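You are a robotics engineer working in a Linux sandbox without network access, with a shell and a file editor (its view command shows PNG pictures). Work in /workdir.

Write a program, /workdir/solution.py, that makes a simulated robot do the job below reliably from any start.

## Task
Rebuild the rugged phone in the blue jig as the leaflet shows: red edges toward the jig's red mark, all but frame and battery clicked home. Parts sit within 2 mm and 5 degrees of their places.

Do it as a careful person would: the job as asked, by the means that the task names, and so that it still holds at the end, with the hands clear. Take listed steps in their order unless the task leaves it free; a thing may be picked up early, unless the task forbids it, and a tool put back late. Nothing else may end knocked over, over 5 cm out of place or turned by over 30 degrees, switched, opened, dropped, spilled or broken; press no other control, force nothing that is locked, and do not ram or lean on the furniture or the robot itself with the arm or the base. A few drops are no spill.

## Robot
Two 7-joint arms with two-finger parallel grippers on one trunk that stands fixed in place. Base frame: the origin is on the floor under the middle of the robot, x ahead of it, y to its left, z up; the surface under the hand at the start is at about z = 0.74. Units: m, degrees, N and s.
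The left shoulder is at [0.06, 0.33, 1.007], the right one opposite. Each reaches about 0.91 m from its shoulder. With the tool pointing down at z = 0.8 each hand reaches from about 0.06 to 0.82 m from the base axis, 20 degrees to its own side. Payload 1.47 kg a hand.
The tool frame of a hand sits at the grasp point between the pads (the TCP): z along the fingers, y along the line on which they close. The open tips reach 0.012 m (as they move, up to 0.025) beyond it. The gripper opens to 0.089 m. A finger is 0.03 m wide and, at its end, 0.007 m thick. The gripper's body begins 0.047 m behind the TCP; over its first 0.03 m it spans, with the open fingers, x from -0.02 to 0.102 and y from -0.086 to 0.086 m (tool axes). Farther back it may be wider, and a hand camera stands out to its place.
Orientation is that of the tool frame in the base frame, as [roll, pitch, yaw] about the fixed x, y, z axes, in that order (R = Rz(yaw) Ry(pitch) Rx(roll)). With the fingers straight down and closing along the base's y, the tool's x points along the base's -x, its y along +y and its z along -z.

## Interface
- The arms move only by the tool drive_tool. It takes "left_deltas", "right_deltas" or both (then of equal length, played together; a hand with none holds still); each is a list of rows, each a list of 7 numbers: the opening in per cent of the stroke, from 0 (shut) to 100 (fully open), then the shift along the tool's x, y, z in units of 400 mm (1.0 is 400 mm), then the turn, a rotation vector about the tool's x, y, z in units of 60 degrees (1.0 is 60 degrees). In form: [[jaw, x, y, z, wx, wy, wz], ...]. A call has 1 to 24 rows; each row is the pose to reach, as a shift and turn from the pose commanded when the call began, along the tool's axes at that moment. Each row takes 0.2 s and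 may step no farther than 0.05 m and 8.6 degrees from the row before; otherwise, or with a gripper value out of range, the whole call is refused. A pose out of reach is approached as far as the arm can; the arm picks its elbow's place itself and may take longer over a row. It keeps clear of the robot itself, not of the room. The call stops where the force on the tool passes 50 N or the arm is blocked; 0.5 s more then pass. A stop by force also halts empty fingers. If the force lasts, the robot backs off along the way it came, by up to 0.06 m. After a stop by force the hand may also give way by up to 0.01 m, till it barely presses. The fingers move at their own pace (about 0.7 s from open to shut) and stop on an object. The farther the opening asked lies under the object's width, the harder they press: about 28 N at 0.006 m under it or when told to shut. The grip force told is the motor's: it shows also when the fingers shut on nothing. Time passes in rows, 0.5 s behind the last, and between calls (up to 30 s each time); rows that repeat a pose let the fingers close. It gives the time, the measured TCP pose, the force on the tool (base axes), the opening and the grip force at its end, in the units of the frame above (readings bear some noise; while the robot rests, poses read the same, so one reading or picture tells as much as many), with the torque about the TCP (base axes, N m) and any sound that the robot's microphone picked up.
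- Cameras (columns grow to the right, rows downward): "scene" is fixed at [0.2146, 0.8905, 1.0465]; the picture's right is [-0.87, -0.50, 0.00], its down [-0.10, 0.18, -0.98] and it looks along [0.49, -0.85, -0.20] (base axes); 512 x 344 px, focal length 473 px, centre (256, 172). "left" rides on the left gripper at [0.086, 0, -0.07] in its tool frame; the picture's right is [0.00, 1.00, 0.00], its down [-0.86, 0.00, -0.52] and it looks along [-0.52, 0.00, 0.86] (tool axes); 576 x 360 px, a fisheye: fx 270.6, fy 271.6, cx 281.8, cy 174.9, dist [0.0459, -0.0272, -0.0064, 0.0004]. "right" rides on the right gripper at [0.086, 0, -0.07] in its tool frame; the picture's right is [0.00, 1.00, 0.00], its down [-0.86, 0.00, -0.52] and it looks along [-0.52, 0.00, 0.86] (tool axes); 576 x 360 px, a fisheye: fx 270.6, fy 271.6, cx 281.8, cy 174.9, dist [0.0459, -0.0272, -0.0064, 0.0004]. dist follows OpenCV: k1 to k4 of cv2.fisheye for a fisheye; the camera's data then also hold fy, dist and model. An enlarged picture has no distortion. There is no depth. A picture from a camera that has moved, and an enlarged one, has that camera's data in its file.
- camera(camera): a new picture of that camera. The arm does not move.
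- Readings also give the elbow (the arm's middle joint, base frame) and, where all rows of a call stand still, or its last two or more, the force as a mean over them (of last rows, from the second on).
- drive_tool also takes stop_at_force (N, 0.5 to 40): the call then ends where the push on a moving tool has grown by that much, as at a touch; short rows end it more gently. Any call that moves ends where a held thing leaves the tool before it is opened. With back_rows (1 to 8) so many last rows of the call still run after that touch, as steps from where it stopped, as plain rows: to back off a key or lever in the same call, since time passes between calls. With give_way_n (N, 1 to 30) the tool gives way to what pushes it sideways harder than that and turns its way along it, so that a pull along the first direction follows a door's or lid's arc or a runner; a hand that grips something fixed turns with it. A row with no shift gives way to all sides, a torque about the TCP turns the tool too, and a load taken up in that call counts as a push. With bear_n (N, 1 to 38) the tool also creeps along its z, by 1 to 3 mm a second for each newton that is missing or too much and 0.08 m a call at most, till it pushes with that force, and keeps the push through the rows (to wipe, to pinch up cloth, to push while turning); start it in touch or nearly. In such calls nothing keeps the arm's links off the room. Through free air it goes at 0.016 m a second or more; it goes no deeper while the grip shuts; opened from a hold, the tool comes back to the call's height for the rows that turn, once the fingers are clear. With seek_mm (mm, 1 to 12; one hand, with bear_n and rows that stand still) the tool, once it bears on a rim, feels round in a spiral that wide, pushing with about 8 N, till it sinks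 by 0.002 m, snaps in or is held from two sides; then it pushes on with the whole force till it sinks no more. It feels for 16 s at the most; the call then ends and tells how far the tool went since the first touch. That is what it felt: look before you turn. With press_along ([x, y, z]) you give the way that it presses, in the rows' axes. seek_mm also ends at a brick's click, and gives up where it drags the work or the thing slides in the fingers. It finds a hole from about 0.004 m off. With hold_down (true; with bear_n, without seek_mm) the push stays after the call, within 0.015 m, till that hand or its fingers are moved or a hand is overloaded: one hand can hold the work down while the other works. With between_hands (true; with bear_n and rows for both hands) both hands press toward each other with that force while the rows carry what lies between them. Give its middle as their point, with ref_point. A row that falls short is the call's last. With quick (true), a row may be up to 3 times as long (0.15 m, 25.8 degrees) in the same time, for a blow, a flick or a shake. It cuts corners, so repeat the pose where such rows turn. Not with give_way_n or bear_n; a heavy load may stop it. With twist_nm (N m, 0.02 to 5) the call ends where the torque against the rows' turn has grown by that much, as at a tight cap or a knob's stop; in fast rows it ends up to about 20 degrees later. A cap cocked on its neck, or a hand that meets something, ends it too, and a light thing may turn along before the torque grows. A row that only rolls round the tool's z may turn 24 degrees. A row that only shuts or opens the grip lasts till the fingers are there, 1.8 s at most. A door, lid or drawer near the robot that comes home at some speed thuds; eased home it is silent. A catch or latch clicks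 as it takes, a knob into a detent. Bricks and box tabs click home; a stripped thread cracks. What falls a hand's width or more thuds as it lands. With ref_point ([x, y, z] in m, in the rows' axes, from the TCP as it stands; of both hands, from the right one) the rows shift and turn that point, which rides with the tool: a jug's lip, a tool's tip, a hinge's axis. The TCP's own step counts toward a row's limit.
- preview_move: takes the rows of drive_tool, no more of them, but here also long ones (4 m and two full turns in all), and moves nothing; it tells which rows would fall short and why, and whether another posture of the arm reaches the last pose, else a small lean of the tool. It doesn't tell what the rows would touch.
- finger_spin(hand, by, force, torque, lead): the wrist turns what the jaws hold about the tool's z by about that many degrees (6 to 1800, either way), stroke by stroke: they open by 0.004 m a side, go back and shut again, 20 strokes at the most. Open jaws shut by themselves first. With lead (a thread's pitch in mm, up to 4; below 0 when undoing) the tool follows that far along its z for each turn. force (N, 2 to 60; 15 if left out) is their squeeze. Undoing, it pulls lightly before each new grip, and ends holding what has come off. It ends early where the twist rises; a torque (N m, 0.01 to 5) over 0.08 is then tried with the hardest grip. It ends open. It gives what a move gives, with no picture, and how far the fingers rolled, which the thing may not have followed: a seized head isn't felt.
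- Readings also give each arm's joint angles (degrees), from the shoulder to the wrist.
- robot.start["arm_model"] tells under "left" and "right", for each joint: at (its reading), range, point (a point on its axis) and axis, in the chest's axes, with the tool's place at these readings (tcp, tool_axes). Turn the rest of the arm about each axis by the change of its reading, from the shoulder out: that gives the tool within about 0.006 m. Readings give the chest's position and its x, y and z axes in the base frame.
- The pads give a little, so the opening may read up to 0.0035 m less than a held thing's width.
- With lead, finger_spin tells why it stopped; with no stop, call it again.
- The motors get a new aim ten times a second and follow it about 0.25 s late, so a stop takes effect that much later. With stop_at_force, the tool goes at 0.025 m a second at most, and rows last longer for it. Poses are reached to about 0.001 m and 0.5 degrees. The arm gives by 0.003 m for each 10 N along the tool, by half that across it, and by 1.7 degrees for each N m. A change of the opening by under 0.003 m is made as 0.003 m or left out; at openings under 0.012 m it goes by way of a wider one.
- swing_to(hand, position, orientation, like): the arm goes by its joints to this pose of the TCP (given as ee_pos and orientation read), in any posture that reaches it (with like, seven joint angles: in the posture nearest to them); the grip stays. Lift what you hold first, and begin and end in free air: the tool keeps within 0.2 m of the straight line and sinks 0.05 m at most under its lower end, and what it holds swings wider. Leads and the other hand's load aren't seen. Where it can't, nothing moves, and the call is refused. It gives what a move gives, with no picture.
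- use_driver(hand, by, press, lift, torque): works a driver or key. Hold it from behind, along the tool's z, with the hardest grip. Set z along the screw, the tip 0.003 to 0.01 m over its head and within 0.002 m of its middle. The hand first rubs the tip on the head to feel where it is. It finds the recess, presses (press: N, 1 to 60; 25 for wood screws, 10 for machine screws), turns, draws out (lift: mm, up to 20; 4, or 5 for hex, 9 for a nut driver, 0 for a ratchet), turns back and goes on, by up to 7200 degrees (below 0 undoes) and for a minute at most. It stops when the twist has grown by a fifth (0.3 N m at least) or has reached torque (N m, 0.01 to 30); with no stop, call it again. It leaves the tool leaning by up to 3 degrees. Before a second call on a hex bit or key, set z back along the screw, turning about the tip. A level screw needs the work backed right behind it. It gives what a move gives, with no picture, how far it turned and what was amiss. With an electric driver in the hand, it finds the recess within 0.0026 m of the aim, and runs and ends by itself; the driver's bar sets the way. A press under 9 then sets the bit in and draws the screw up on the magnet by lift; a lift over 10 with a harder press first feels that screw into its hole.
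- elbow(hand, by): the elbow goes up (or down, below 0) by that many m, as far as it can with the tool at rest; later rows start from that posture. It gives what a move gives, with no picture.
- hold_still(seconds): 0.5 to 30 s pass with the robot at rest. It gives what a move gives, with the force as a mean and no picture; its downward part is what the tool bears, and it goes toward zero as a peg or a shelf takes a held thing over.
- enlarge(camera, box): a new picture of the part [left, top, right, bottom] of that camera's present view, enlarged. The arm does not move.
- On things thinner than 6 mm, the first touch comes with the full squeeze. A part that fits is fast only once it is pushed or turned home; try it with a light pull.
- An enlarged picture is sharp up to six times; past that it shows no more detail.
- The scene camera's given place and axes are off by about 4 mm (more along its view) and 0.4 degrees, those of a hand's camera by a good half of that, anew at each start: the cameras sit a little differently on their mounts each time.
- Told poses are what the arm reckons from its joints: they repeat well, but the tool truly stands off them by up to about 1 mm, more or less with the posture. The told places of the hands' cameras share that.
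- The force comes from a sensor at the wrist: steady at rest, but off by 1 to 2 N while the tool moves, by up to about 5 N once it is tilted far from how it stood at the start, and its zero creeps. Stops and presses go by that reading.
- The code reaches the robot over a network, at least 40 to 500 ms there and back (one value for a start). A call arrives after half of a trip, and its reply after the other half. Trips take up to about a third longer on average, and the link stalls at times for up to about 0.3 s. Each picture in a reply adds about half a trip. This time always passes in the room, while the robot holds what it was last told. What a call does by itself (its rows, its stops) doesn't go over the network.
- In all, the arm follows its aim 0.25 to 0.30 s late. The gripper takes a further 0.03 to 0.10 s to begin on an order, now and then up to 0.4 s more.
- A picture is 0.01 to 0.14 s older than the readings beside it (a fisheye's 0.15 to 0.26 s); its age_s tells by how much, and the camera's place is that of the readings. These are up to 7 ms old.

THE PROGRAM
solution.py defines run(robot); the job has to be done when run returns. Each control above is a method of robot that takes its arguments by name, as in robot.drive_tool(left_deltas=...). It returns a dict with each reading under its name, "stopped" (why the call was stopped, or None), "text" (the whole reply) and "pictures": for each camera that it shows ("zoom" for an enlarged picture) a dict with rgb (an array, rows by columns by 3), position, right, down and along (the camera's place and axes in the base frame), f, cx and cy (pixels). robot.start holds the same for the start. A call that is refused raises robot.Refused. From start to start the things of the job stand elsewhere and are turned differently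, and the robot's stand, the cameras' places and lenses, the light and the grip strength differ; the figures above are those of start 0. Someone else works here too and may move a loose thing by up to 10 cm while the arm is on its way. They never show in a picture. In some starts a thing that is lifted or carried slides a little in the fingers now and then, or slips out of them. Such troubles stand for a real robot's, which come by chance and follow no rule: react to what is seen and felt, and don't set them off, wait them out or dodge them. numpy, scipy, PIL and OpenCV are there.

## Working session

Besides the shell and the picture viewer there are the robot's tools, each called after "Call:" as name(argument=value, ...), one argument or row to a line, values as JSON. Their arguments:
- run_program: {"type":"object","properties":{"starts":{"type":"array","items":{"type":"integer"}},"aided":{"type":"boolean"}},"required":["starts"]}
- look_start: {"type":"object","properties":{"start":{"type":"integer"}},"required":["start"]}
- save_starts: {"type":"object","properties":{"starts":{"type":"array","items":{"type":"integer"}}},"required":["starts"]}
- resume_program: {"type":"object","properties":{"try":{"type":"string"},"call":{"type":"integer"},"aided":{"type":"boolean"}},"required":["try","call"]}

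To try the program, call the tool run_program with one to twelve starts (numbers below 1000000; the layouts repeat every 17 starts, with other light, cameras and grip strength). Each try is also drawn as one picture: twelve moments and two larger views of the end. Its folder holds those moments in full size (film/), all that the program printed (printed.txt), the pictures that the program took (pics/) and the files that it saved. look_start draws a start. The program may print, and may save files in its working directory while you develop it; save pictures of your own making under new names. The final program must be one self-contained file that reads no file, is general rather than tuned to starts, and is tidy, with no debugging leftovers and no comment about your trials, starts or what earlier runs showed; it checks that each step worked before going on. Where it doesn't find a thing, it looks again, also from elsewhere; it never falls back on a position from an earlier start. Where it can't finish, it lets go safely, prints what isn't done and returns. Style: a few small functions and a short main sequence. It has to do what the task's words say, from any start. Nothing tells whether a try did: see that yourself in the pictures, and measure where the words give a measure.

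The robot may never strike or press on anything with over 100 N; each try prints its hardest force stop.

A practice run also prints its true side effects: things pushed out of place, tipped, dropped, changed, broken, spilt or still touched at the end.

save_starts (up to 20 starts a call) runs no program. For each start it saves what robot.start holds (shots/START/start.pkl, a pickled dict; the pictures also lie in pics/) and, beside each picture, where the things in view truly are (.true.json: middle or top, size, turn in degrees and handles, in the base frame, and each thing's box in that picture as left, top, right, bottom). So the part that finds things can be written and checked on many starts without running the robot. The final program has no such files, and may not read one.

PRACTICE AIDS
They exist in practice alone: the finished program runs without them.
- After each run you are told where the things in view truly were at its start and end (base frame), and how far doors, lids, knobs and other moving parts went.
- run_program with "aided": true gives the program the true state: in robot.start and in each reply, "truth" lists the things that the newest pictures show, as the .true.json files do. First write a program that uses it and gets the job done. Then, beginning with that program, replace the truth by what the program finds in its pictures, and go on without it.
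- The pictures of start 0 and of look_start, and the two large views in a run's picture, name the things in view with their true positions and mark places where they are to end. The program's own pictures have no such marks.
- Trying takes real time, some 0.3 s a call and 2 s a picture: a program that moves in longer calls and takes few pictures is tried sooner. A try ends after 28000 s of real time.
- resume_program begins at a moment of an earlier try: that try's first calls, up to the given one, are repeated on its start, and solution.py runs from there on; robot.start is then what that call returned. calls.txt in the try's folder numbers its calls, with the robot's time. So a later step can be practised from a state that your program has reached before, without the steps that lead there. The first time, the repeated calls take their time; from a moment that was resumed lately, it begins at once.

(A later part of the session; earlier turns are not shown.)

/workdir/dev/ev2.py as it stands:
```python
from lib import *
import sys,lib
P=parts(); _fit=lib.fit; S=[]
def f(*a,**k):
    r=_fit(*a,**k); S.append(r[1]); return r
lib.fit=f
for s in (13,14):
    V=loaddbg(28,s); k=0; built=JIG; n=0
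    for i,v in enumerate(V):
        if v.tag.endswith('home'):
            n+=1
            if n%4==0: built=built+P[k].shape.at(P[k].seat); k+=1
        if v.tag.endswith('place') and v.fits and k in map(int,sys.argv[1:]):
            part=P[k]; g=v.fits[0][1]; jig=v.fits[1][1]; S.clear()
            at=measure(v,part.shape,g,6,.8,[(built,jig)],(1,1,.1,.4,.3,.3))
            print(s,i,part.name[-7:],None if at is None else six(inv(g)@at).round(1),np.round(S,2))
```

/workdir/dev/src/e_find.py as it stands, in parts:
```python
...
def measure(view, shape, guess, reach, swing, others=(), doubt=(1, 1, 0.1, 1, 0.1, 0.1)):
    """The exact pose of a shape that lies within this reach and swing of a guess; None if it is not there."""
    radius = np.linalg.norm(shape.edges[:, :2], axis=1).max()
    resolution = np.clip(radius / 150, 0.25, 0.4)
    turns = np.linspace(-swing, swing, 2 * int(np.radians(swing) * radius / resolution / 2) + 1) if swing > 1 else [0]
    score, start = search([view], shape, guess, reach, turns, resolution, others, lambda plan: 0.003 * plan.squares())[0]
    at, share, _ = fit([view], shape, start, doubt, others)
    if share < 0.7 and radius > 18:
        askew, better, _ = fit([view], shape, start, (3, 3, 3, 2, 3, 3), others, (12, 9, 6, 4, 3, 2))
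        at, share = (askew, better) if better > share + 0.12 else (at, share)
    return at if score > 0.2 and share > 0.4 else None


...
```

```bash
cd /workdir/dev; sed -i 's/if share < 0.7 and radius > 18/if share < 0.85 and radius > 18/' src/e_find.py; sed -i "s/            print(s,i,part.name.*/            j=measure(v,built,jig,2.5,0,[(part.shape,at)],(1,1,.1,.2,.05,.05)); print(s,i,v.tag[-5:],six(inv(j@pose(part.seat))@at).round(1),np.round(S,2))/; s/v.tag.endswith('place')/v.tag.endswith(('place','press'))/" ev2.py; python ev2.py 10 3 | grep -v "^13 1[34][0-9] place"
```

```text
13 58 place [-0.9 -0.9 10.  -0.3  0.2 -0.1] [0.77 0.76 0.69]
13 59 place [-0.2  0.2  2.2  0.4 -0.5 -0.3] [0.82 0.74 0.76]
13 60 place [-0.3  0.2  0.2 -0.1 -0.5 -0.2] [0.78 0.69 0.78]
13 61 place [ 1.4  0.4  0.4 -0.2  0.1  0. ] [0.9  0.64 0.64]
13 62 place [ 2.  -0.6  2.3  0.6  0.1 -0.1] [0.73 0.65 0.64]
13 63 press [ 0.5 -0.   2.1  0.1  0.   0. ] [0.77 0.82 0.89]
13 66 place [ 0.4  0.1 10.4 -0.3  0.1 -0. ] [0.76 0.86]
13 67 place [ 1.3 -0.1  2.1 -0.2  0.2 -0.4] [0.77 0.7  0.7 ]
13 68 press [ 1.  -0.1  2.1 -0.1  0.2 -0. ] [0.92 0.8  0.82]
13 144 press [-4.8  0.7  2.5  0.5 -3.4 -0.2] [0.58 0.99 0.81 0.82]
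13 150 press [-1.6 -0.1  2.   0.1 -2.3 -0.1] [0.66 1.   0.79 0.84]
13 153 place [-0.1  0.2  9.2 -0.3 -2.3  0.1] [0.62 0.83 0.82 0.88]
13 154 place [-1.3 -0.3  1.8  0.1 -2.6 -0.2] [0.64 0.95 0.8  0.85]
13 155 place [-0.3 -0.1  1.7 -0.3 -2.6 -0.4] [0.69 0.95 0.82 0.85]
13 156 place [ 0.5  0.3  2.1 -0.  -2.5 -0.7] [0.68 0.95 0.73 0.83]
13 157 place [ 0.7 -0.3  1.8 -0.1 -2.8 -0.3] [0.64 0.93 0.75 0.81]
13 158 press [ 0.7 -0.1  0.6 -0.2  0.2 -0. ] [0.94 0.84 0.83]
14 56 place [ 0.4 -0.1 10.1  0.   0.2  0.3] [0.77 0.81 0.82]
14 57 place [ 0.1  0.2  2.2  0.1 -0.3 -0.1] [0.83 0.73 0.73]
14 58 place [ 1.6 -0.8  0.5  0.1  0.2 -0.4] [0.77 0.67 0.65]
14 59 place [ 2.   0.3  0.5  0.6 -0.2 -0. ] [0.78 0.69 0.68]
14 60 place [1.7 0.3 0.4 0.1 0.2 0.3] [0.81 0.65 0.66]
14 61 press [3.  0.2 2.  0.2 0.2 0. ] [0.88 0.84 0.85]
14 105 place [ 0.   0.4 10.3  0.   0.1 -0.1] [0.66 0.81 0.8 ]
14 106 place [ 0.8 -0.3  2.2  0.1  0.1  0. ] [0.75 0.76 0.78]
14 107 place [ 1.   0.1  2.2  0.2  0.  -0.1] [0.79 0.74 0.67]
14 108 place [ 0.4  0.1  2.1 -0.2  0.1  0. ] [0.75 0.85]
14 109 place [ 0.6 -0.4  2.1  0.6  0.   0.6] [0.76 0.88]
14 110 press [ 0.8 -0.3  2.   0.1  0.2  0. ] [0.94 0.89]
14 193 place [-1.  -0.8 10.   0.4  0.1 -0.2] [0.71 0.95 0.85 0.85]
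14 194 place [ 1.5  0.2  2.6 -0.3 -0.2  0. ] [0.55 0.96 0.84 0.84]
14 195 place [-5.2 -0.2  3.2  0.4 -0.2  0. ] [0.59 0.94 0.86]
14 196 place [ 2.   0.8  2.6 -0.9 -0.1  0.1] [0.7  0.98 0.81 0.81]
14 197 place [ 1.6  0.2  2.9  0.7 -0.1 -0.6] [0.64 0.92 0.82 0.83]
14 198 press [ 1.8  0.2  1.5  0.7  2.6 -0. ] [0.82 0.97 0.8  0.86]
14 201 place [-0.6 -0.   9.   0.2  2.4 -0.2] [0.75 0.89 0.83 0.84]
14 202 place [0.3 0.4 0.8 0.7 0.1 0. ] [0.77 0.88 0.81 0.81]
14 203 place [ 0.8 -0.4  1.2 -0.4  2.3 -0. ] [0.82 0.97 0.82 0.83]
14 204 place [0.4 0.  0.8 0.4 0.2 0.1] [0.7  0.82 0.83 0.83]
14 205 place [ 1.3  0.2  1.3  0.4  2.3 -0.2] [0.75 0.94 0.82 0.83]
14 206 press [ 1.6  0.2  1.6  0.3  2.6 -0.1] [0.79 0.94 0.81 0.81]
14 209 place [-0.1 -0.4  8.5  0.2  2.6 -0. ] [0.78 0.9  0.85]
14 210 place [ 1.1 -0.   1.5  0.2  2.5  0.2] [0.79 0.95 0.82 0.83]
14 211 place [ 1.4 -0.2  1.5 -0.   2.5  0.3] [0.76 0.95 0.83 0.83]
14 212 place [ 1.7 -0.1  1.6 -0.   2.8  0.1] [0.76 0.94 0.81 0.82]
14 213 place [ 1.2  0.1  1.3  0.2  2.3 -0.1] [0.81 0.95 0.83 0.83]
14 214 press [ 1.4  0.1  1.6  0.1  2.6 -0. ] [0.83 0.97 0.81 0.86]
14 217 place [ 0.2  0.1  9.1 -0.2 -0.1 -0.7] [0.71 0.86 0.88]
14 218 place [ 0.9 -0.3  0.8 -0.3  0.2 -0.3] [0.85 0.89 0.8  0.81]
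14 219 place [ 0.5 -0.1  0.8  0.2  0.1 -0.2] [0.88 0.82 0.81]
14 220 press [ 0.3  0.1  0.5  0.3  0.2 -0. ] [0.97 0.86]
```

```bash
cd /workdir/dev; cat mk.sh; wc -l src/*; cat src/a_geom.py src/b_shapes.py src/b_table.py
```

```text
#!/bin/bash
cd /workdir/dev; (for f in src/*.py; do cat $f; done; [ -n "$1" ] && for f in "$@"; do cat $f; done) > ../solution.py; python -m pyflakes ../solution.py 2>/dev/null | head; python -c "import ast;ast.parse(open('/workdir/solution.py').read())"
   49 src/a_geom.py
  100 src/b_shapes.py
   48 src/b_table.py
  189 src/c_view.py
  115 src/d_hand.py
  107 src/e_find.py
  185 src/f_work.py
  793 total
"""Rebuilds the rugged phone with the left hand. Lengths are in mm, angles in degrees.

Every part has a model of its edges. The model is searched for in the hand camera's pictures, the part is
gripped, lined up with its seat while it is in the hand, set down, and pressed until it is heard to snap.
A thing's own axes: x toward its red edge, z up from its underside.
The hand's axes: x toward its camera, y along the closing line, z up along the fingers.
"""
from dataclasses import dataclass, replace

import cv2
import numpy as np
from scipy.spatial.transform import Rotation

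inv = np.linalg.inv
UP = np.array([0.0, 0.0, 1.0])
TABLE = 740.0


class Trouble(Exception):
    """A step did not work out."""


# ---------------------------------------------------------------- geometry

def pose(place=(0, 0, 0), yaw=0.0, lean=0.0, roll=0.0):
    """A 4x4 pose; a positive lean raises the x axis."""
    m = np.eye(4)
    m[:3, :3] = Rotation.from_euler("ZYX", [yaw, -lean, roll], degrees=True).as_matrix()
    m[:3, 3] = place
    return m


def angles(m):
    """Yaw, lean and roll of a pose."""
    return Rotation.from_matrix(m[:3, :3]).as_euler("ZYX", degrees=True) * [1, -1, 1]


def apply(m, points):
    return np.asarray(points) @ m[:3, :3].T + m[:3, 3]


def shifted(m, by):
    return pose(by) @ m


def wrap(angle, period=360.0):
    return (angle + period / 2) % period - period / 2


# ---------------------------------------------------------------- models of the parts

@dataclass
class Shape:
    """Edge samples (place, outward normal, and whether only seen from that side) and solid boxes."""
    edges: np.ndarray
    boxes: np.ndarray

    def __add__(self, other):
        return Shape(np.vstack([self.edges, other.edges]), np.vstack([self.boxes, other.boxes]))

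    def at(self, place):
        return Shape(self.edges + np.r_[place, 0, 0, 0, 0], self.boxes + np.asarray(place))


NOTHING = Shape(np.zeros((0, 7)), np.zeros((0, 2, 3)))


def mark(x, y, length, width, z, corner=0.0, facing=0):
    """A flat outline; a circle if the corner radius is half the length."""
    step = np.clip(max(length, width) / 40, 0.5, 2.0)
    if 2 * corner >= length == width:
        turn = np.linspace(0, 2 * np.pi, max(8, int(np.pi * length / step)), endpoint=False)
        normals = np.c_[np.cos(turn), np.sin(turn)]
        points = normals * length / 2
    else:
        points, normals = [], []
        for normal, out, side in (((1, 0), length, width), ((0, 1), width, length)):
            reach = max(0.0, side / 2 - corner - 0.6)
            for along in np.linspace(-reach, reach, int(2 * reach / step) + 1):
                for sign in (1, -1):
                    normals.append(sign * np.array(normal))
                    points.append(normals[-1] * out / 2 + along * np.array(normal[::-1]))
    zero = np.zeros(len(points))
    return Shape(np.c_[np.add(points, (x, y)), zero + z, normals, zero, zero + facing], NOTHING.boxes)


def solid(x, y, length, width, low, high):
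    box = [[x - length / 2, y - width / 2, low], [x + length / 2, y + width / 2, high]]
    return Shape(NOTHING.edges, np.array([box], float))


def block(x, y, length, width, low, high, corner=0.0, bevel=0.0):
    """A block or a cylinder: its top edge (of a bevelled one only the outline) and the foot that faces the camera."""
    inset = 0.6 * corner + bevel + 0.2
    return (mark(x, y, length - bevel, width - bevel, high - bevel / 2, corner, facing=-1 if bevel else 0)
            + mark(x, y, length - bevel, width - bevel, low + bevel / 2, corner, facing=1)
            + solid(x, y, length - inset, width - inset, low, high - bevel - 0.1))


def socket(x, y, length, width, z, is_round=False):
    """The low rim that takes a part of this size."""
    corner = length if is_round else 0
    shape = (mark(x, y, length + 3.15, width + 3.15, z + 1.5, corner)
             + mark(x, y, length + 3.15, width + 3.15, z, corner, facing=1)
             + mark(x, y, length + 0.7, width + 0.7, z, corner, facing=-1))
    for sign in () if is_round else (1, -1):
        shape += solid(x + sign * (length / 2 + 0.9), y, 1.0, width + 2.8, z, z + 1.3)
        shape += solid(x, y + sign * (width / 2 + 0.9), length + 2.8, 1.0, z, z + 1.3)
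    return shape


def disc(x, y, diameter, z):
    return mark(x, y, diameter, diameter, z, diameter)


def several(shapes):
    return sum(shapes, NOTHING)


def shield(width):
    return block(0, 0, 18, width, 0, 4.2) + several(disc(x, y, 1.2, 4.2) for x in (-5, 0, 5) for y in (-3, 3))


def camera_module(side, lens):
    return (block(0, 0, side + 0.1, side + 0.1, 0, 5.8) + mark(0, 0, side - 2.1, side - 2.1, 5.8, side, facing=1)
            + disc(0, 0, side - 3.1, 6.8) + disc(0, 0, lens, 6.8))


JIG = (block(0, 0, 176.4, 83.7, -12.7, 0, 1, 0.6) + mark(79.5, 0, 5.8, 44.2, 4.8)
       + several(block(x, 0, 9.2, 48.2, 0, 4.5, 1, 0.6) for x in (-79.3, 79.3))
       + several(block(x, y, 10.4, 7.8, 0, 4.1, 1, 0.6) for x in (-67.3, 67.3) for y in (-34.3, 34.3)))
FRAME = (block(0, 0, 148.3, 60.6, 0.4, 5.5, 7, 0.6) + mark(0, 0, 136.5, 50.3, 6) + mark(66, 0, 8.2, 44, 6)
         + mark(14.8, 1, 70, 8, 6) + several(solid(x, 0, 2.6, 54, 6, 9) for x in (-69.4, -40.5, 18.5, 69.4)))
LOGIC = (block(0, 0, 48.3, 50.2, 2, 3.2) + mark(22.75, 0, 2.8, 50.2, 3.2) + mark(-12, -11, 10, 14, 3.2) + mark(-12, 15, 10, 6, 3.2)
         + socket(13, -14, 14, 14, 3.2) + socket(13, 2.6, 10, 10, 3.2) + socket(13, 17, 13, 8, 3.2)
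         + socket(-12, -11, 18, 20, 3.2) + socket(-12, 15, 18, 12, 3.2))
CHARGER = (block(0, 0, 26.3, 50.2, 2, 3.2) + mark(11.75, 0, 2.8, 50.2, 3.2) + block(-10.8, 4.3, 4.5, 4.5, 3.2, 4.4)
           + socket(0, -11, 16, 22, 3.2) + socket(0, 14, 10, 10, 3.2, True))
BATTERY = block(0, 0, 56.2, 50.3, 0, 9, 1, 0.6) + mark(25.1, 0, 6.2, 49.7, 9, 1)
SHELL = (block(0, 0, 148, 60.1, 0, 13.2, 7) + mark(71.2, 0, 4.6, 44, 13.2) + disc(57, 2.6, 7.5, 13.2) + disc(57, -14, 11.6, 13.2)
         + several(mark(6 * i - 23.4, 0, 2.5, 40, 13.2) for i in range(6))
         + several(mark(-46, y, 14, 11, 13.2) for y in (-7.5, 7.5))
         + socket(-46, 0, 24, 34, 13.2) + socket(57, -6, 20, 36, 13.2) + socket(26, 0, 13, 13, 13.2, True))
EARPIECE = block(0, 0, 13, 8, 0, 5.8) + mark(0, 0, 9, 4, 5.8)
SPEAKER = block(0, 0, 16, 22.1, 0, 6.2, 0.5) + mark(0, 0, 11.2, 16.2, 6.2, 2)
MOTOR = block(0, 0, 10, 10, 0, 5.2, 5, 0.4) + disc(0, 0, 6.8, 5.2)
LENS_COVER = block(0, 0, 20.1, 36.1, 0, 4.1, 2) + several(disc(0, y, d, 4.1) for y in (-8.3, 8.3) for d in (10, 12.5))
SENSOR = block(0, 0, 13.1, 13.1, 0, 4.5, 7, 0.4) + disc(0, 0, 6.4, 4.5)
HATCH = block(0, 0, 24.1, 34.1, 0, 4, 2) + several(mark(x, 0, 1.7, 24.1, 4) for x in (-6, 0, 6))


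@dataclass
class Part:
    """A thing to find; all but the jig also have a seat in the jig's axes and a way to be gripped."""
    name: str
    shape: Shape
    size: tuple           # along x, y and z
    tint: tuple           # brightness, redness and blueness of its middle against the table's
    period: float         # the turn after which it looks the same
    seat: tuple = (0, 0, 0)
    grip: float = 2.0     # height of the fingertips over its underside
    turn: float = 0.0     # the hand's heading against its x axis
    clicks: bool = True
    at: np.ndarray = None

    @property
    def radius(self):
        return np.hypot(*self.size[:2]) / 2

    @property
    def rest(self):
        """How far over its seat it lies before it is pressed."""
        return 1.2 * self.clicks


ROUND = 1e-6


def parts():
    """The phone's parts in the leaflet's order."""
    return [
        Part("screen frame", FRAME, (148, 60, 6), (-5, 0, 2), 360, (0, 0, 0), 1, clicks=False),
        Part("logic board", LOGIC, (48, 50, 4.7), (-37, -11, 15), 360, (44, 0, 6.2), -0.7),
        Part("charging board", CHARGER, (26, 50, 4.7), (-28, -18, -3), 360, (-55, 0, 6.2), -0.7),
        Part("wide camera", camera_module(10, 4.3), (10, 10, 6), (-56, -4, 10), 90, (57, 2.6, 9.65), 1.2),
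        Part("earpiece", EARPIECE, (13, 8, 5.8), (-37, 2, -7), 180, (57, 17, 9.55), 1.4, -90),
        Part("main camera", camera_module(14, 6), (14, 14, 6), (-47, -4, 9), 90, (57, -14, 9.65), 1.2, -90),
        Part("large shield", shield(20), (18, 20, 4.2), (10, -2, 4), 180, (32, -11, 9.6), 0.5),
        Part("small shield", shield(12), (18, 12, 4.2), (-16, 23, -23), 180, (32, 15, 9.6), 0.5),
        Part("vibration motor", MOTOR, (10, 10, 5.1), (-9, -13, 25), ROUND, (-55, 14, 9.7), 1),
        Part("loudspeaker", SPEAKER, (16, 22, 6.2), (14, -2, 5), 180, (-55, -11, 9.9), 1.6, -90),
        Part("thick battery", BATTERY, (56, 50, 9), (14, -4, 8), 360, (-11, 0, 5.85), 3.8, clicks=False),
        Part("back shell", SHELL, (148, 60, 13.2), (-20, 4, -37), 360, (0, 0, 5.95), 5),
        Part("lens cover", LENS_COVER, (20, 36, 4.1), (-33, -4, 8), 180, (57, -6, 19.65), 0.4),
        Part("finger sensor", SENSOR, (13, 13, 4.5), (-29, -34, 7), ROUND, (26, 0, 19.35), 0.6),
        Part("card hatch", HATCH, (24, 34, 4), (-32, -4, 10), 180, (-46, 0, 19.65), 0.3),
    ]
```

```bash
cd /workdir/dev; cat src/c_view.py src/d_hand.py
```

```text
# ---------------------------------------------------------------- seeing

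def tip_length(opening):
    """How far the fingertips reach beyond the grasp point."""
    return np.interp(opening, [0, 9.6, 17.7, 30.7, 45, 57.7, 70.7, 88.7], [24.1, 25, 25.2, 24.9, 23.6, 21.8, 18.4, 12.1])


def hand_boxes(opening):
    """The gripper as boxes in its own axes."""
    tip = -tip_length(opening)
    shape = solid(0, 0, 80, 172, 44, 80)
    for sign in (1, -1):
        for thickness, above_tip in ((7.5, -0.5), (15, 9), (45, 30)):
            shape += solid(0, sign * (opening / 2 + 0.3 + thickness / 2), 33, thickness, tip + above_tip, 47)
    return shape.boxes


def hidden(eye, points, boxes):
    """Which points have a box between them and the eye."""
    ray = eye - points + 1e-9
    out = np.zeros(len(points), bool)
    for low, high in boxes:
        a, b = (low - points) / ray, (high - points) / ray
        out |= np.minimum(a, b).max(1).clip(0) < np.maximum(a, b).min(1).clip(None, 1)
    return out


class View:
    """An enlarged picture with the poses of its camera and of the hand."""

    def __init__(self, picture, hand, opening, mount):
        self.rgb = picture["rgb"]
        self.image = cv2.GaussianBlur(np.sqrt(self.rgb.astype(np.float32) * 255), (0, 0), 0.8)
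        self.focal, self.centre = picture["f"], np.array([picture["cx"], picture["cy"]]) - 0.5
        self.hand, self.opening = hand, opening
        camera = pose(np.array(picture["position"]) * 1000)
        camera[:3, :3] = np.transpose([picture["right"], picture["down"], picture["along"]])
        self.camera = camera @ mount

    def pixels(self, points, nudge=np.eye(4)):
        seen = apply(inv(self.camera @ nudge), points)
        return self.centre + self.focal * seen[..., :2] / np.maximum(seen[..., 2:], 1)

    def sample(self, pixels):
        pixels = pixels.astype(np.float32)
        return cv2.remap(self.image, pixels[..., 0], pixels[..., 1], cv2.INTER_LINEAR, borderMode=cv2.BORDER_REPLICATE)

    def margin(self, pixels):
        """How many pixels lie between these and the picture's border."""
        return np.minimum(pixels, np.array(self.rgb.shape[1::-1]) - 1 - pixels).min(-1)

    def visible(self, shape, at, others=()):
        """Which edge samples of a shape at this pose are in sight; others are (shape, pose) pairs in the way."""
        eye, points = self.camera[:3, 3], apply(at, shape.edges[:, :3])
        toward = ((apply(inv(at), eye) - shape.edges[:, :3]) * shape.edges[:, 3:6]).sum(1)
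        good = (toward - 15) * shape.edges[:, 6] >= 0
        good &= self.margin(self.pixels(points)) > 8
        for boxes, m in [(hand_boxes(self.opening), self.hand), (shape.boxes, at)] + [(s.boxes, m) for s, m in others]:
            good[good] = ~hidden(apply(inv(m), eye), apply(inv(m), points[good]), boxes)
        return good


class Plan:
    """Pictures laid on a level square around a middle, and the directions of their edges (as doubled angles)."""

    def __init__(self, views, middle, half, resolution):
        self.middle, self.half, self.resolution = middle, half, resolution
        size = (2 * half + 1,) * 2
        level = np.c_[np.eye(4)[:, :2] * resolution, [*(middle - [half * resolution, half * resolution, 0]), 1]]
        self.image, margin = np.full((*size, 3), 128, np.float32), np.zeros(size, np.float32)
        for view in views:
            lens = np.array([[view.focal, 0, view.centre[0], 0], [0, view.focal, view.centre[1], 0], [0, 0, 1, 0]])
            warp = dict(M=lens @ inv(view.camera) @ level, dsize=size, flags=cv2.INTER_LINEAR | cv2.WARP_INVERSE_MAP)
            rows, columns = np.indices(view.rgb.shape[:2], np.float32)
            inside = cv2.warpPerspective(view.margin(np.dstack([columns, rows])).astype(np.float32), **warp)
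            np.copyto(self.image, cv2.warpPerspective(view.image, **warp), where=(inside > margin + 1)[..., None])
            margin = np.maximum(margin, inside)
        dx, dy = (cv2.Sobel(self.image, cv2.CV_32F, *d, scale=0.125) for d in ((1, 0), (0, 1)))
        power = (dx * dx + dy * dy).sum(2)
        strength = (cv2.erode(margin, None) > 3) / (0.6 * power + 0.6 * cv2.GaussianBlur(power, (0, 0), 1.5) + 12)
        tensor = np.dstack([(dx * dx - dy * dy).sum(2), 2 * (dx * dy).sum(2)]) * strength[..., None]
        self.edges = cv2.GaussianBlur(tensor.astype(np.float32), (0, 0), 0.7)

    def squares(self):
        """Each cell's squared distance from the middle."""
        return ((np.indices(self.image.shape[:2]) - self.half) ** 2).sum(0) * self.resolution ** 2

    def around(self, values, inner, outer):
        """The mean of these values over a ring round each cell."""
        reach = int(outer / self.resolution) + 1
        distance = np.hypot(*np.ogrid[-reach:reach + 1, -reach:reach + 1]) * self.resolution
        ring = np.float32((distance >= inner) & (distance <= outer))
        return cv2.filter2D(values.astype(np.float32), -1, ring / ring.sum())

    def clutter(self, inner, outer):
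        return self.around(np.linalg.norm(self.edges, axis=2), inner, outer)

    def off_colour(self, tint, white, inner, outer):
        """How far the colour round each cell lies from a tint; about 1 at the tolerance."""
        colour = self.around(100 * np.log((self.image + 1) / white), inner, outer)
        colour = colour @ np.float32([[1 / 3, 1, 0], [1 / 3, -1, -1], [1 / 3, 0, 1]])
        return np.linalg.norm((colour - tint) / (np.array([25, 7, 7]) + 0.25 * np.abs(tint)), axis=2)


def search(views, shape, guess, reach, turns, resolution, others=(), penalty=None, keep=1):
    """The best (score, pose) matches of a shape within reach of a guess and at these turns from it."""
    eye = np.mean([view.camera[:3, 3] for view in views], axis=0)
    middle = guess[:3, 3] + UP * np.median(shape.edges[:, 2])
    size = int((np.linalg.norm(shape.edges[:, :2], axis=1).max() + np.ptp(shape.edges[:, 2])) / resolution) + 4
    span = int(reach / resolution)
    plan = Plan(views, middle, span + size, resolution)
    best, best_turn = np.full((2 * span + 1,) * 2, -1.0), np.zeros((2 * span + 1,) * 2)
    seen = shape.edges[views[0].visible(shape, guess, others) if len(views) == 1 else shape.edges[:, 6] <= 0]
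    for turn in turns:
        at = guess @ pose(yaw=turn)
        edges = shape.edges[views[0].visible(shape, at, others)] if len(views) == 1 and abs(turn) > 10 else seen
        rays = apply(at, edges[:, :3]) - eye
        cells = np.rint((eye + rays * (middle[2] - eye[2]) / rays[:, 2:] - middle) / resolution).astype(int)
        cells = cells.clip(-size, size) + size
        double = 2 * (np.arctan2(edges[:, 4], edges[:, 3]) + np.radians(angles(at)[0]))
        template = np.zeros((2 * size + 1, 2 * size + 1, 2), np.float32)
        np.add.at(template, (cells[:, 1], cells[:, 0]), np.c_[np.cos(double), np.sin(double)])
        score = cv2.matchTemplate(plan.edges, template, cv2.TM_CCORR) / max(len(edges), 30)
        best_turn[score > best] = turn
        best = np.maximum(best, score)
    if penalty:
        best -= penalty(plan)[size:-size, size:-size]
    found = []
    for _ in range(keep):
        row, column = np.unravel_index(best.argmax(), best.shape)
        offset = np.array([column - span, row - span, 0]) * resolution
        found.append((best[row, column], shifted(guess, offset) @ pose(yaw=best_turn[row, column])))
        cv2.circle(best, (int(column), int(row)), size // 2, -1.0, -1)
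    return found


def nearest_edges(view, start, ahead, reach):
    """The picture's edges across these short lines, within reach (pixels): places, normals and weights."""
    along = (ahead - start) / np.linalg.norm(ahead - start, axis=1, keepdims=True)
    normal = along[:, ::-1] * [1, -1]
    across = np.arange(-reach - 1, reach + 1.1, 0.5)
    grid = (start[:, None, None] + normal[:, None, None] * across[:, None, None]
            + along[:, None, None] * np.arange(-2, 3)[:, None])
    profile = view.sample(grid.reshape(len(start), -1, 2)).reshape(len(start), len(across), 5, 3).mean(2)
    slope = np.linalg.norm(profile[:, 2:] - profile[:, :-2], axis=2)
    before, here, after, across = slope[:, :-2], slope[:, 1:-1], slope[:, 2:], across[2:-2]
    merit = here * (here >= before) * (here > after) * np.exp(-(across / reach) ** 2)
    pick = np.arange(len(start)), merit.argmax(1)
    bend = np.minimum(before[pick] - 2 * here[pick] + after[pick], -1e-6)
    offset = across[pick[1]] + np.clip(0.25 * (before[pick] - after[pick]) / bend, -0.5, 0.5)
    return start + normal * offset[:, None], normal, np.clip(here[pick] / 6 - 0.3, 0, 1) * (merit[pick] > 0)


def nudge(values):
    return pose(values[:3], *values[3:])


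def fit(views, shape, guess, doubt, others=(), reaches=(6, 4, 3, 2, 2)):
    """Lays a shape on the pictures' edges.

    doubt tells how far x, y, z, yaw, lean and roll may lie from the guess; six more free the camera's mount.
    Returns the pose, the share of the samples that lie on an edge, and the correction of the mount.
    """
    seen = [(view, shape.edges[view.visible(shape, guess, others)]) for view in views]
    seen = [(view, edges) for view, edges in seen if len(edges) > 8]
    if not seen:
        return guess, 0.0, np.eye(4)
    values, free = np.zeros(12), len(doubt)

    def project(values, slide=0.0):
        at, mount = guess @ nudge(values[:6]), nudge(values[6:])
        return [view.pixels(apply(at, edges[:, :3] + slide * np.cross(UP, edges[:, 3:6])), mount) for view, edges in seen]

    for reach in reaches:
        lines = zip(seen, project(values), project(values, 0.1))
        place, normal, weight = map(np.concatenate, zip(*(nearest_edges(v, a, b, reach) for (v, _), a, b in lines)))
        now = np.vstack(project(values))
        slopes = np.transpose([((np.vstack(project(values + 0.01 * axis)) - now) * normal).sum(1) * 100
                               for axis in np.eye(12)[:free]])
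        miss, change, prior = ((place - now) * normal).sum(1), np.zeros(free), 4 / np.square(doubt)
        for _ in range(4):
            trust = weight / (1 + ((miss - slopes @ change) / (reach / 3)) ** 2)
            change = np.linalg.solve(slopes.T * trust @ slopes + np.diag(prior), slopes.T * trust @ miss - prior * values[:free])
        values[:free] += change
    tolerance = max(1.2, 0.2 * views[0].focal / np.linalg.norm((views[0].camera - guess)[:3, 3]))
    share = np.mean((weight > 0.2) & (abs(miss - slopes @ change) < tolerance))
    return guess @ nudge(values[:6]), share, nudge(values[6:])


# ---------------------------------------------------------------- moving

FLIP = np.diag([1.0, -1, -1, 1])
OPEN, CARRY_HEIGHT, PAD_HALF = 89.0, 818.0, 15.3
SIDE_GIVE = 0.15  # mm for each N
SHOULDER = np.array([60.0, 330, 1007])
LENS = np.array([86.0, 0, 70])
LENS_AXES = np.array([[0, -1, 0], [-0.857, 0, 0.515], [-0.515, 0, -0.857]])


def in_reach(goal):
    """Whether the left arm gets its hand to a pose with the elbow still bent."""
    shoulder = apply(inv(goal), SHOULDER)
    return np.hypot(np.hypot(*shoulder[:2]) - 76, shoulder[2] - 247) < 636


def unwound(heading):
    """A heading within half a turn of the middle of the wrist's range."""
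    return wrap(heading - 20) + 20


def raised(goal, height=CARRY_HEIGHT):
    return shifted(goal, UP * max(0.0, height - goal[2, 3]))


class Hand:
    """One arm, moved by absolute poses, and its camera."""

    def __init__(self, robot, side):
        self.robot, self.side, self.snapped, self.mount = robot, side, False, np.eye(4)
        self.fisheye = robot.camera(camera=side)["pictures"][side]
        self.read(robot.start)
        self.aim, self.jaw = self.pose, self.opening
        self.heading = unwound(angles(self.pose)[0])

    def read(self, reply):
        self.reply = reply
        tool = pose(np.array(reply[self.side + "_ee_pos"]) * 1000)
        tool[:3, :3] = Rotation.from_euler("xyz", reply[self.side + "_orientation"], degrees=True).as_matrix()
        self.pose, self.opening = tool @ FLIP, reply[self.side + "_grip_width"] * 1000
        self.force = np.array(reply.get(self.side + "_mean force") or reply[self.side + "_force"])
        self.holds = reply[self.side + "_grasp_force"] > 5 and self.opening > 2
        self.snapped |= any(line.startswith("heard") and "snap" in line for line in reply.get("text", "").splitlines())

    def move(self, goal=None, jaw=None, step=40.0, rest=0, **options):
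        """Goes straight to a pose, in rows of this step. False if it was stopped or fell short."""
        goal = self.aim if goal is None else goal
        self.jaw = self.jaw if jaw is None else jaw
        start = np.r_[self.aim[:3, 3], self.heading, angles(self.aim)[1]]
        way = np.r_[goal[:3, 3], angles(goal)[:2]] - start
        way[3] = wrap(way[3]) if abs(wrap(way[3])) < 15 else unwound(angles(goal)[0]) - self.heading
        count = int(max(1, np.linalg.norm(way[:3]) / step + 0.99, np.linalg.norm(way[3:]) / 7 + 0.99))
        stations = [start + way * min(1, (i + 1) / count) for i in range(count + rest)]
        for first in range(0, len(stations), 20):
            batch = stations[first:first + 20]
            rows = [self.row(pose(s[:3], *s[3:])) for s in batch]
            self.read(self.robot.drive_tool(**{self.side + "_deltas": rows}, **options))
            self.aim, self.heading = pose(batch[-1][:3], *batch[-1][3:]), batch[-1][3]
            if self.reply["stopped"] or "out of reach" in self.reply["text"]:
                share = (self.pose[:3, 3] - start[:3]) @ way[:3] / max(way[:3] @ way[:3], 1e-6)
                end = start + way * np.clip(share, 0, 1)
                self.aim, self.heading = pose(end[:3], *end[3:]), end[3]
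                if "stop_at_force" not in options:
                    self.settle(0)
                return False
        if rest and abs(self.force[2]) < 3:
            self.settle(0.3)
        return True

    def settle(self, play):
        """Takes the measured pose as the commanded one, but for this much play."""
        self.heading += wrap(angles(self.pose)[0] - self.heading)
        self.aim = shifted(self.pose, np.clip(0.6 * (self.aim - self.pose)[:3, 3], -play, play))

    def travel(self, goal, jaw=None):
        """Rises clear of the work and goes across to a pose, or to above it."""
        if not ((self.aim[2, 3] > CARRY_HEIGHT - 1 or self.move(raised(self.aim), step=15)) and self.move(raised(goal), jaw, rest=3)):
            raise Trouble("the hand was stopped on its way")

    def lower(self, goal, beyond=0.0):
        """Goes down to a pose, then slowly this much beyond it. True if it met something."""
        near = shifted(goal, UP * (4 if beyond else 0))
        if self.aim[2, 3] > near[2, 3] and not self.move(near, step=4, rest=0 if beyond else 2, stop_at_force=4):
            return True
        return bool(beyond) and not self.move(shifted(goal, -UP * beyond), step=1, stop_at_force=2.5)

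    def push(self, most):
        """Pushes straight down from a touch, steering against sideways forces, till a snap or this force."""
        start, zero, drift = self.pose, self.force, np.zeros(3)
        for _ in range(25):
            load = self.force - zero
            if self.snapped or load[2] > most:
                break
            side = (SIDE_GIVE * load + (start - self.pose)[:3, 3]) * [1, 1, 0]
            drift += 0.35 * side
            if not self.move(shifted(self.aim, 0.8 * side + drift - UP * np.clip(0.3 * (most + 1 - load[2]), 0.5, 1.6)), rest=3):
                break
        self.move(start, step=5)

    def row(self, goal):
        delta = inv(self.aim @ FLIP) @ goal @ FLIP
        turn = Rotation.from_matrix(delta[:3, :3]).as_rotvec(degrees=True)
        return [float(v) for v in (np.clip(self.jaw / 0.89, 0, 100), *(delta[:3, 3] / 400), *(turn / 60))]

    def look(self, place, radius):
        """An enlarged picture of what lies within this radius of a place."""
        x, y, z = ray = LENS_AXES @ (apply(inv(self.pose), place) - LENS)
        eye = self.fisheye
        scale = eye["f"] * np.arctan2(np.hypot(x, y), z) / max(np.hypot(x, y), 1e-6)
        size = np.array(eye["rgb"].shape[1::-1])
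        half = np.clip(eye["f"] * np.arctan2(radius, np.linalg.norm(ray)), 45, size[1] / 2)
        middle = np.clip([eye["cx"] + scale * x, eye["cy"] + scale * y], half, size - half)
        box = [int(v) for v in (*(middle - half), *(middle + half))]
        picture = self.robot.enlarge(camera=self.side, box=box)["pictures"]["zoom"]
        return View(picture, self.pose, self.opening, self.mount)
```

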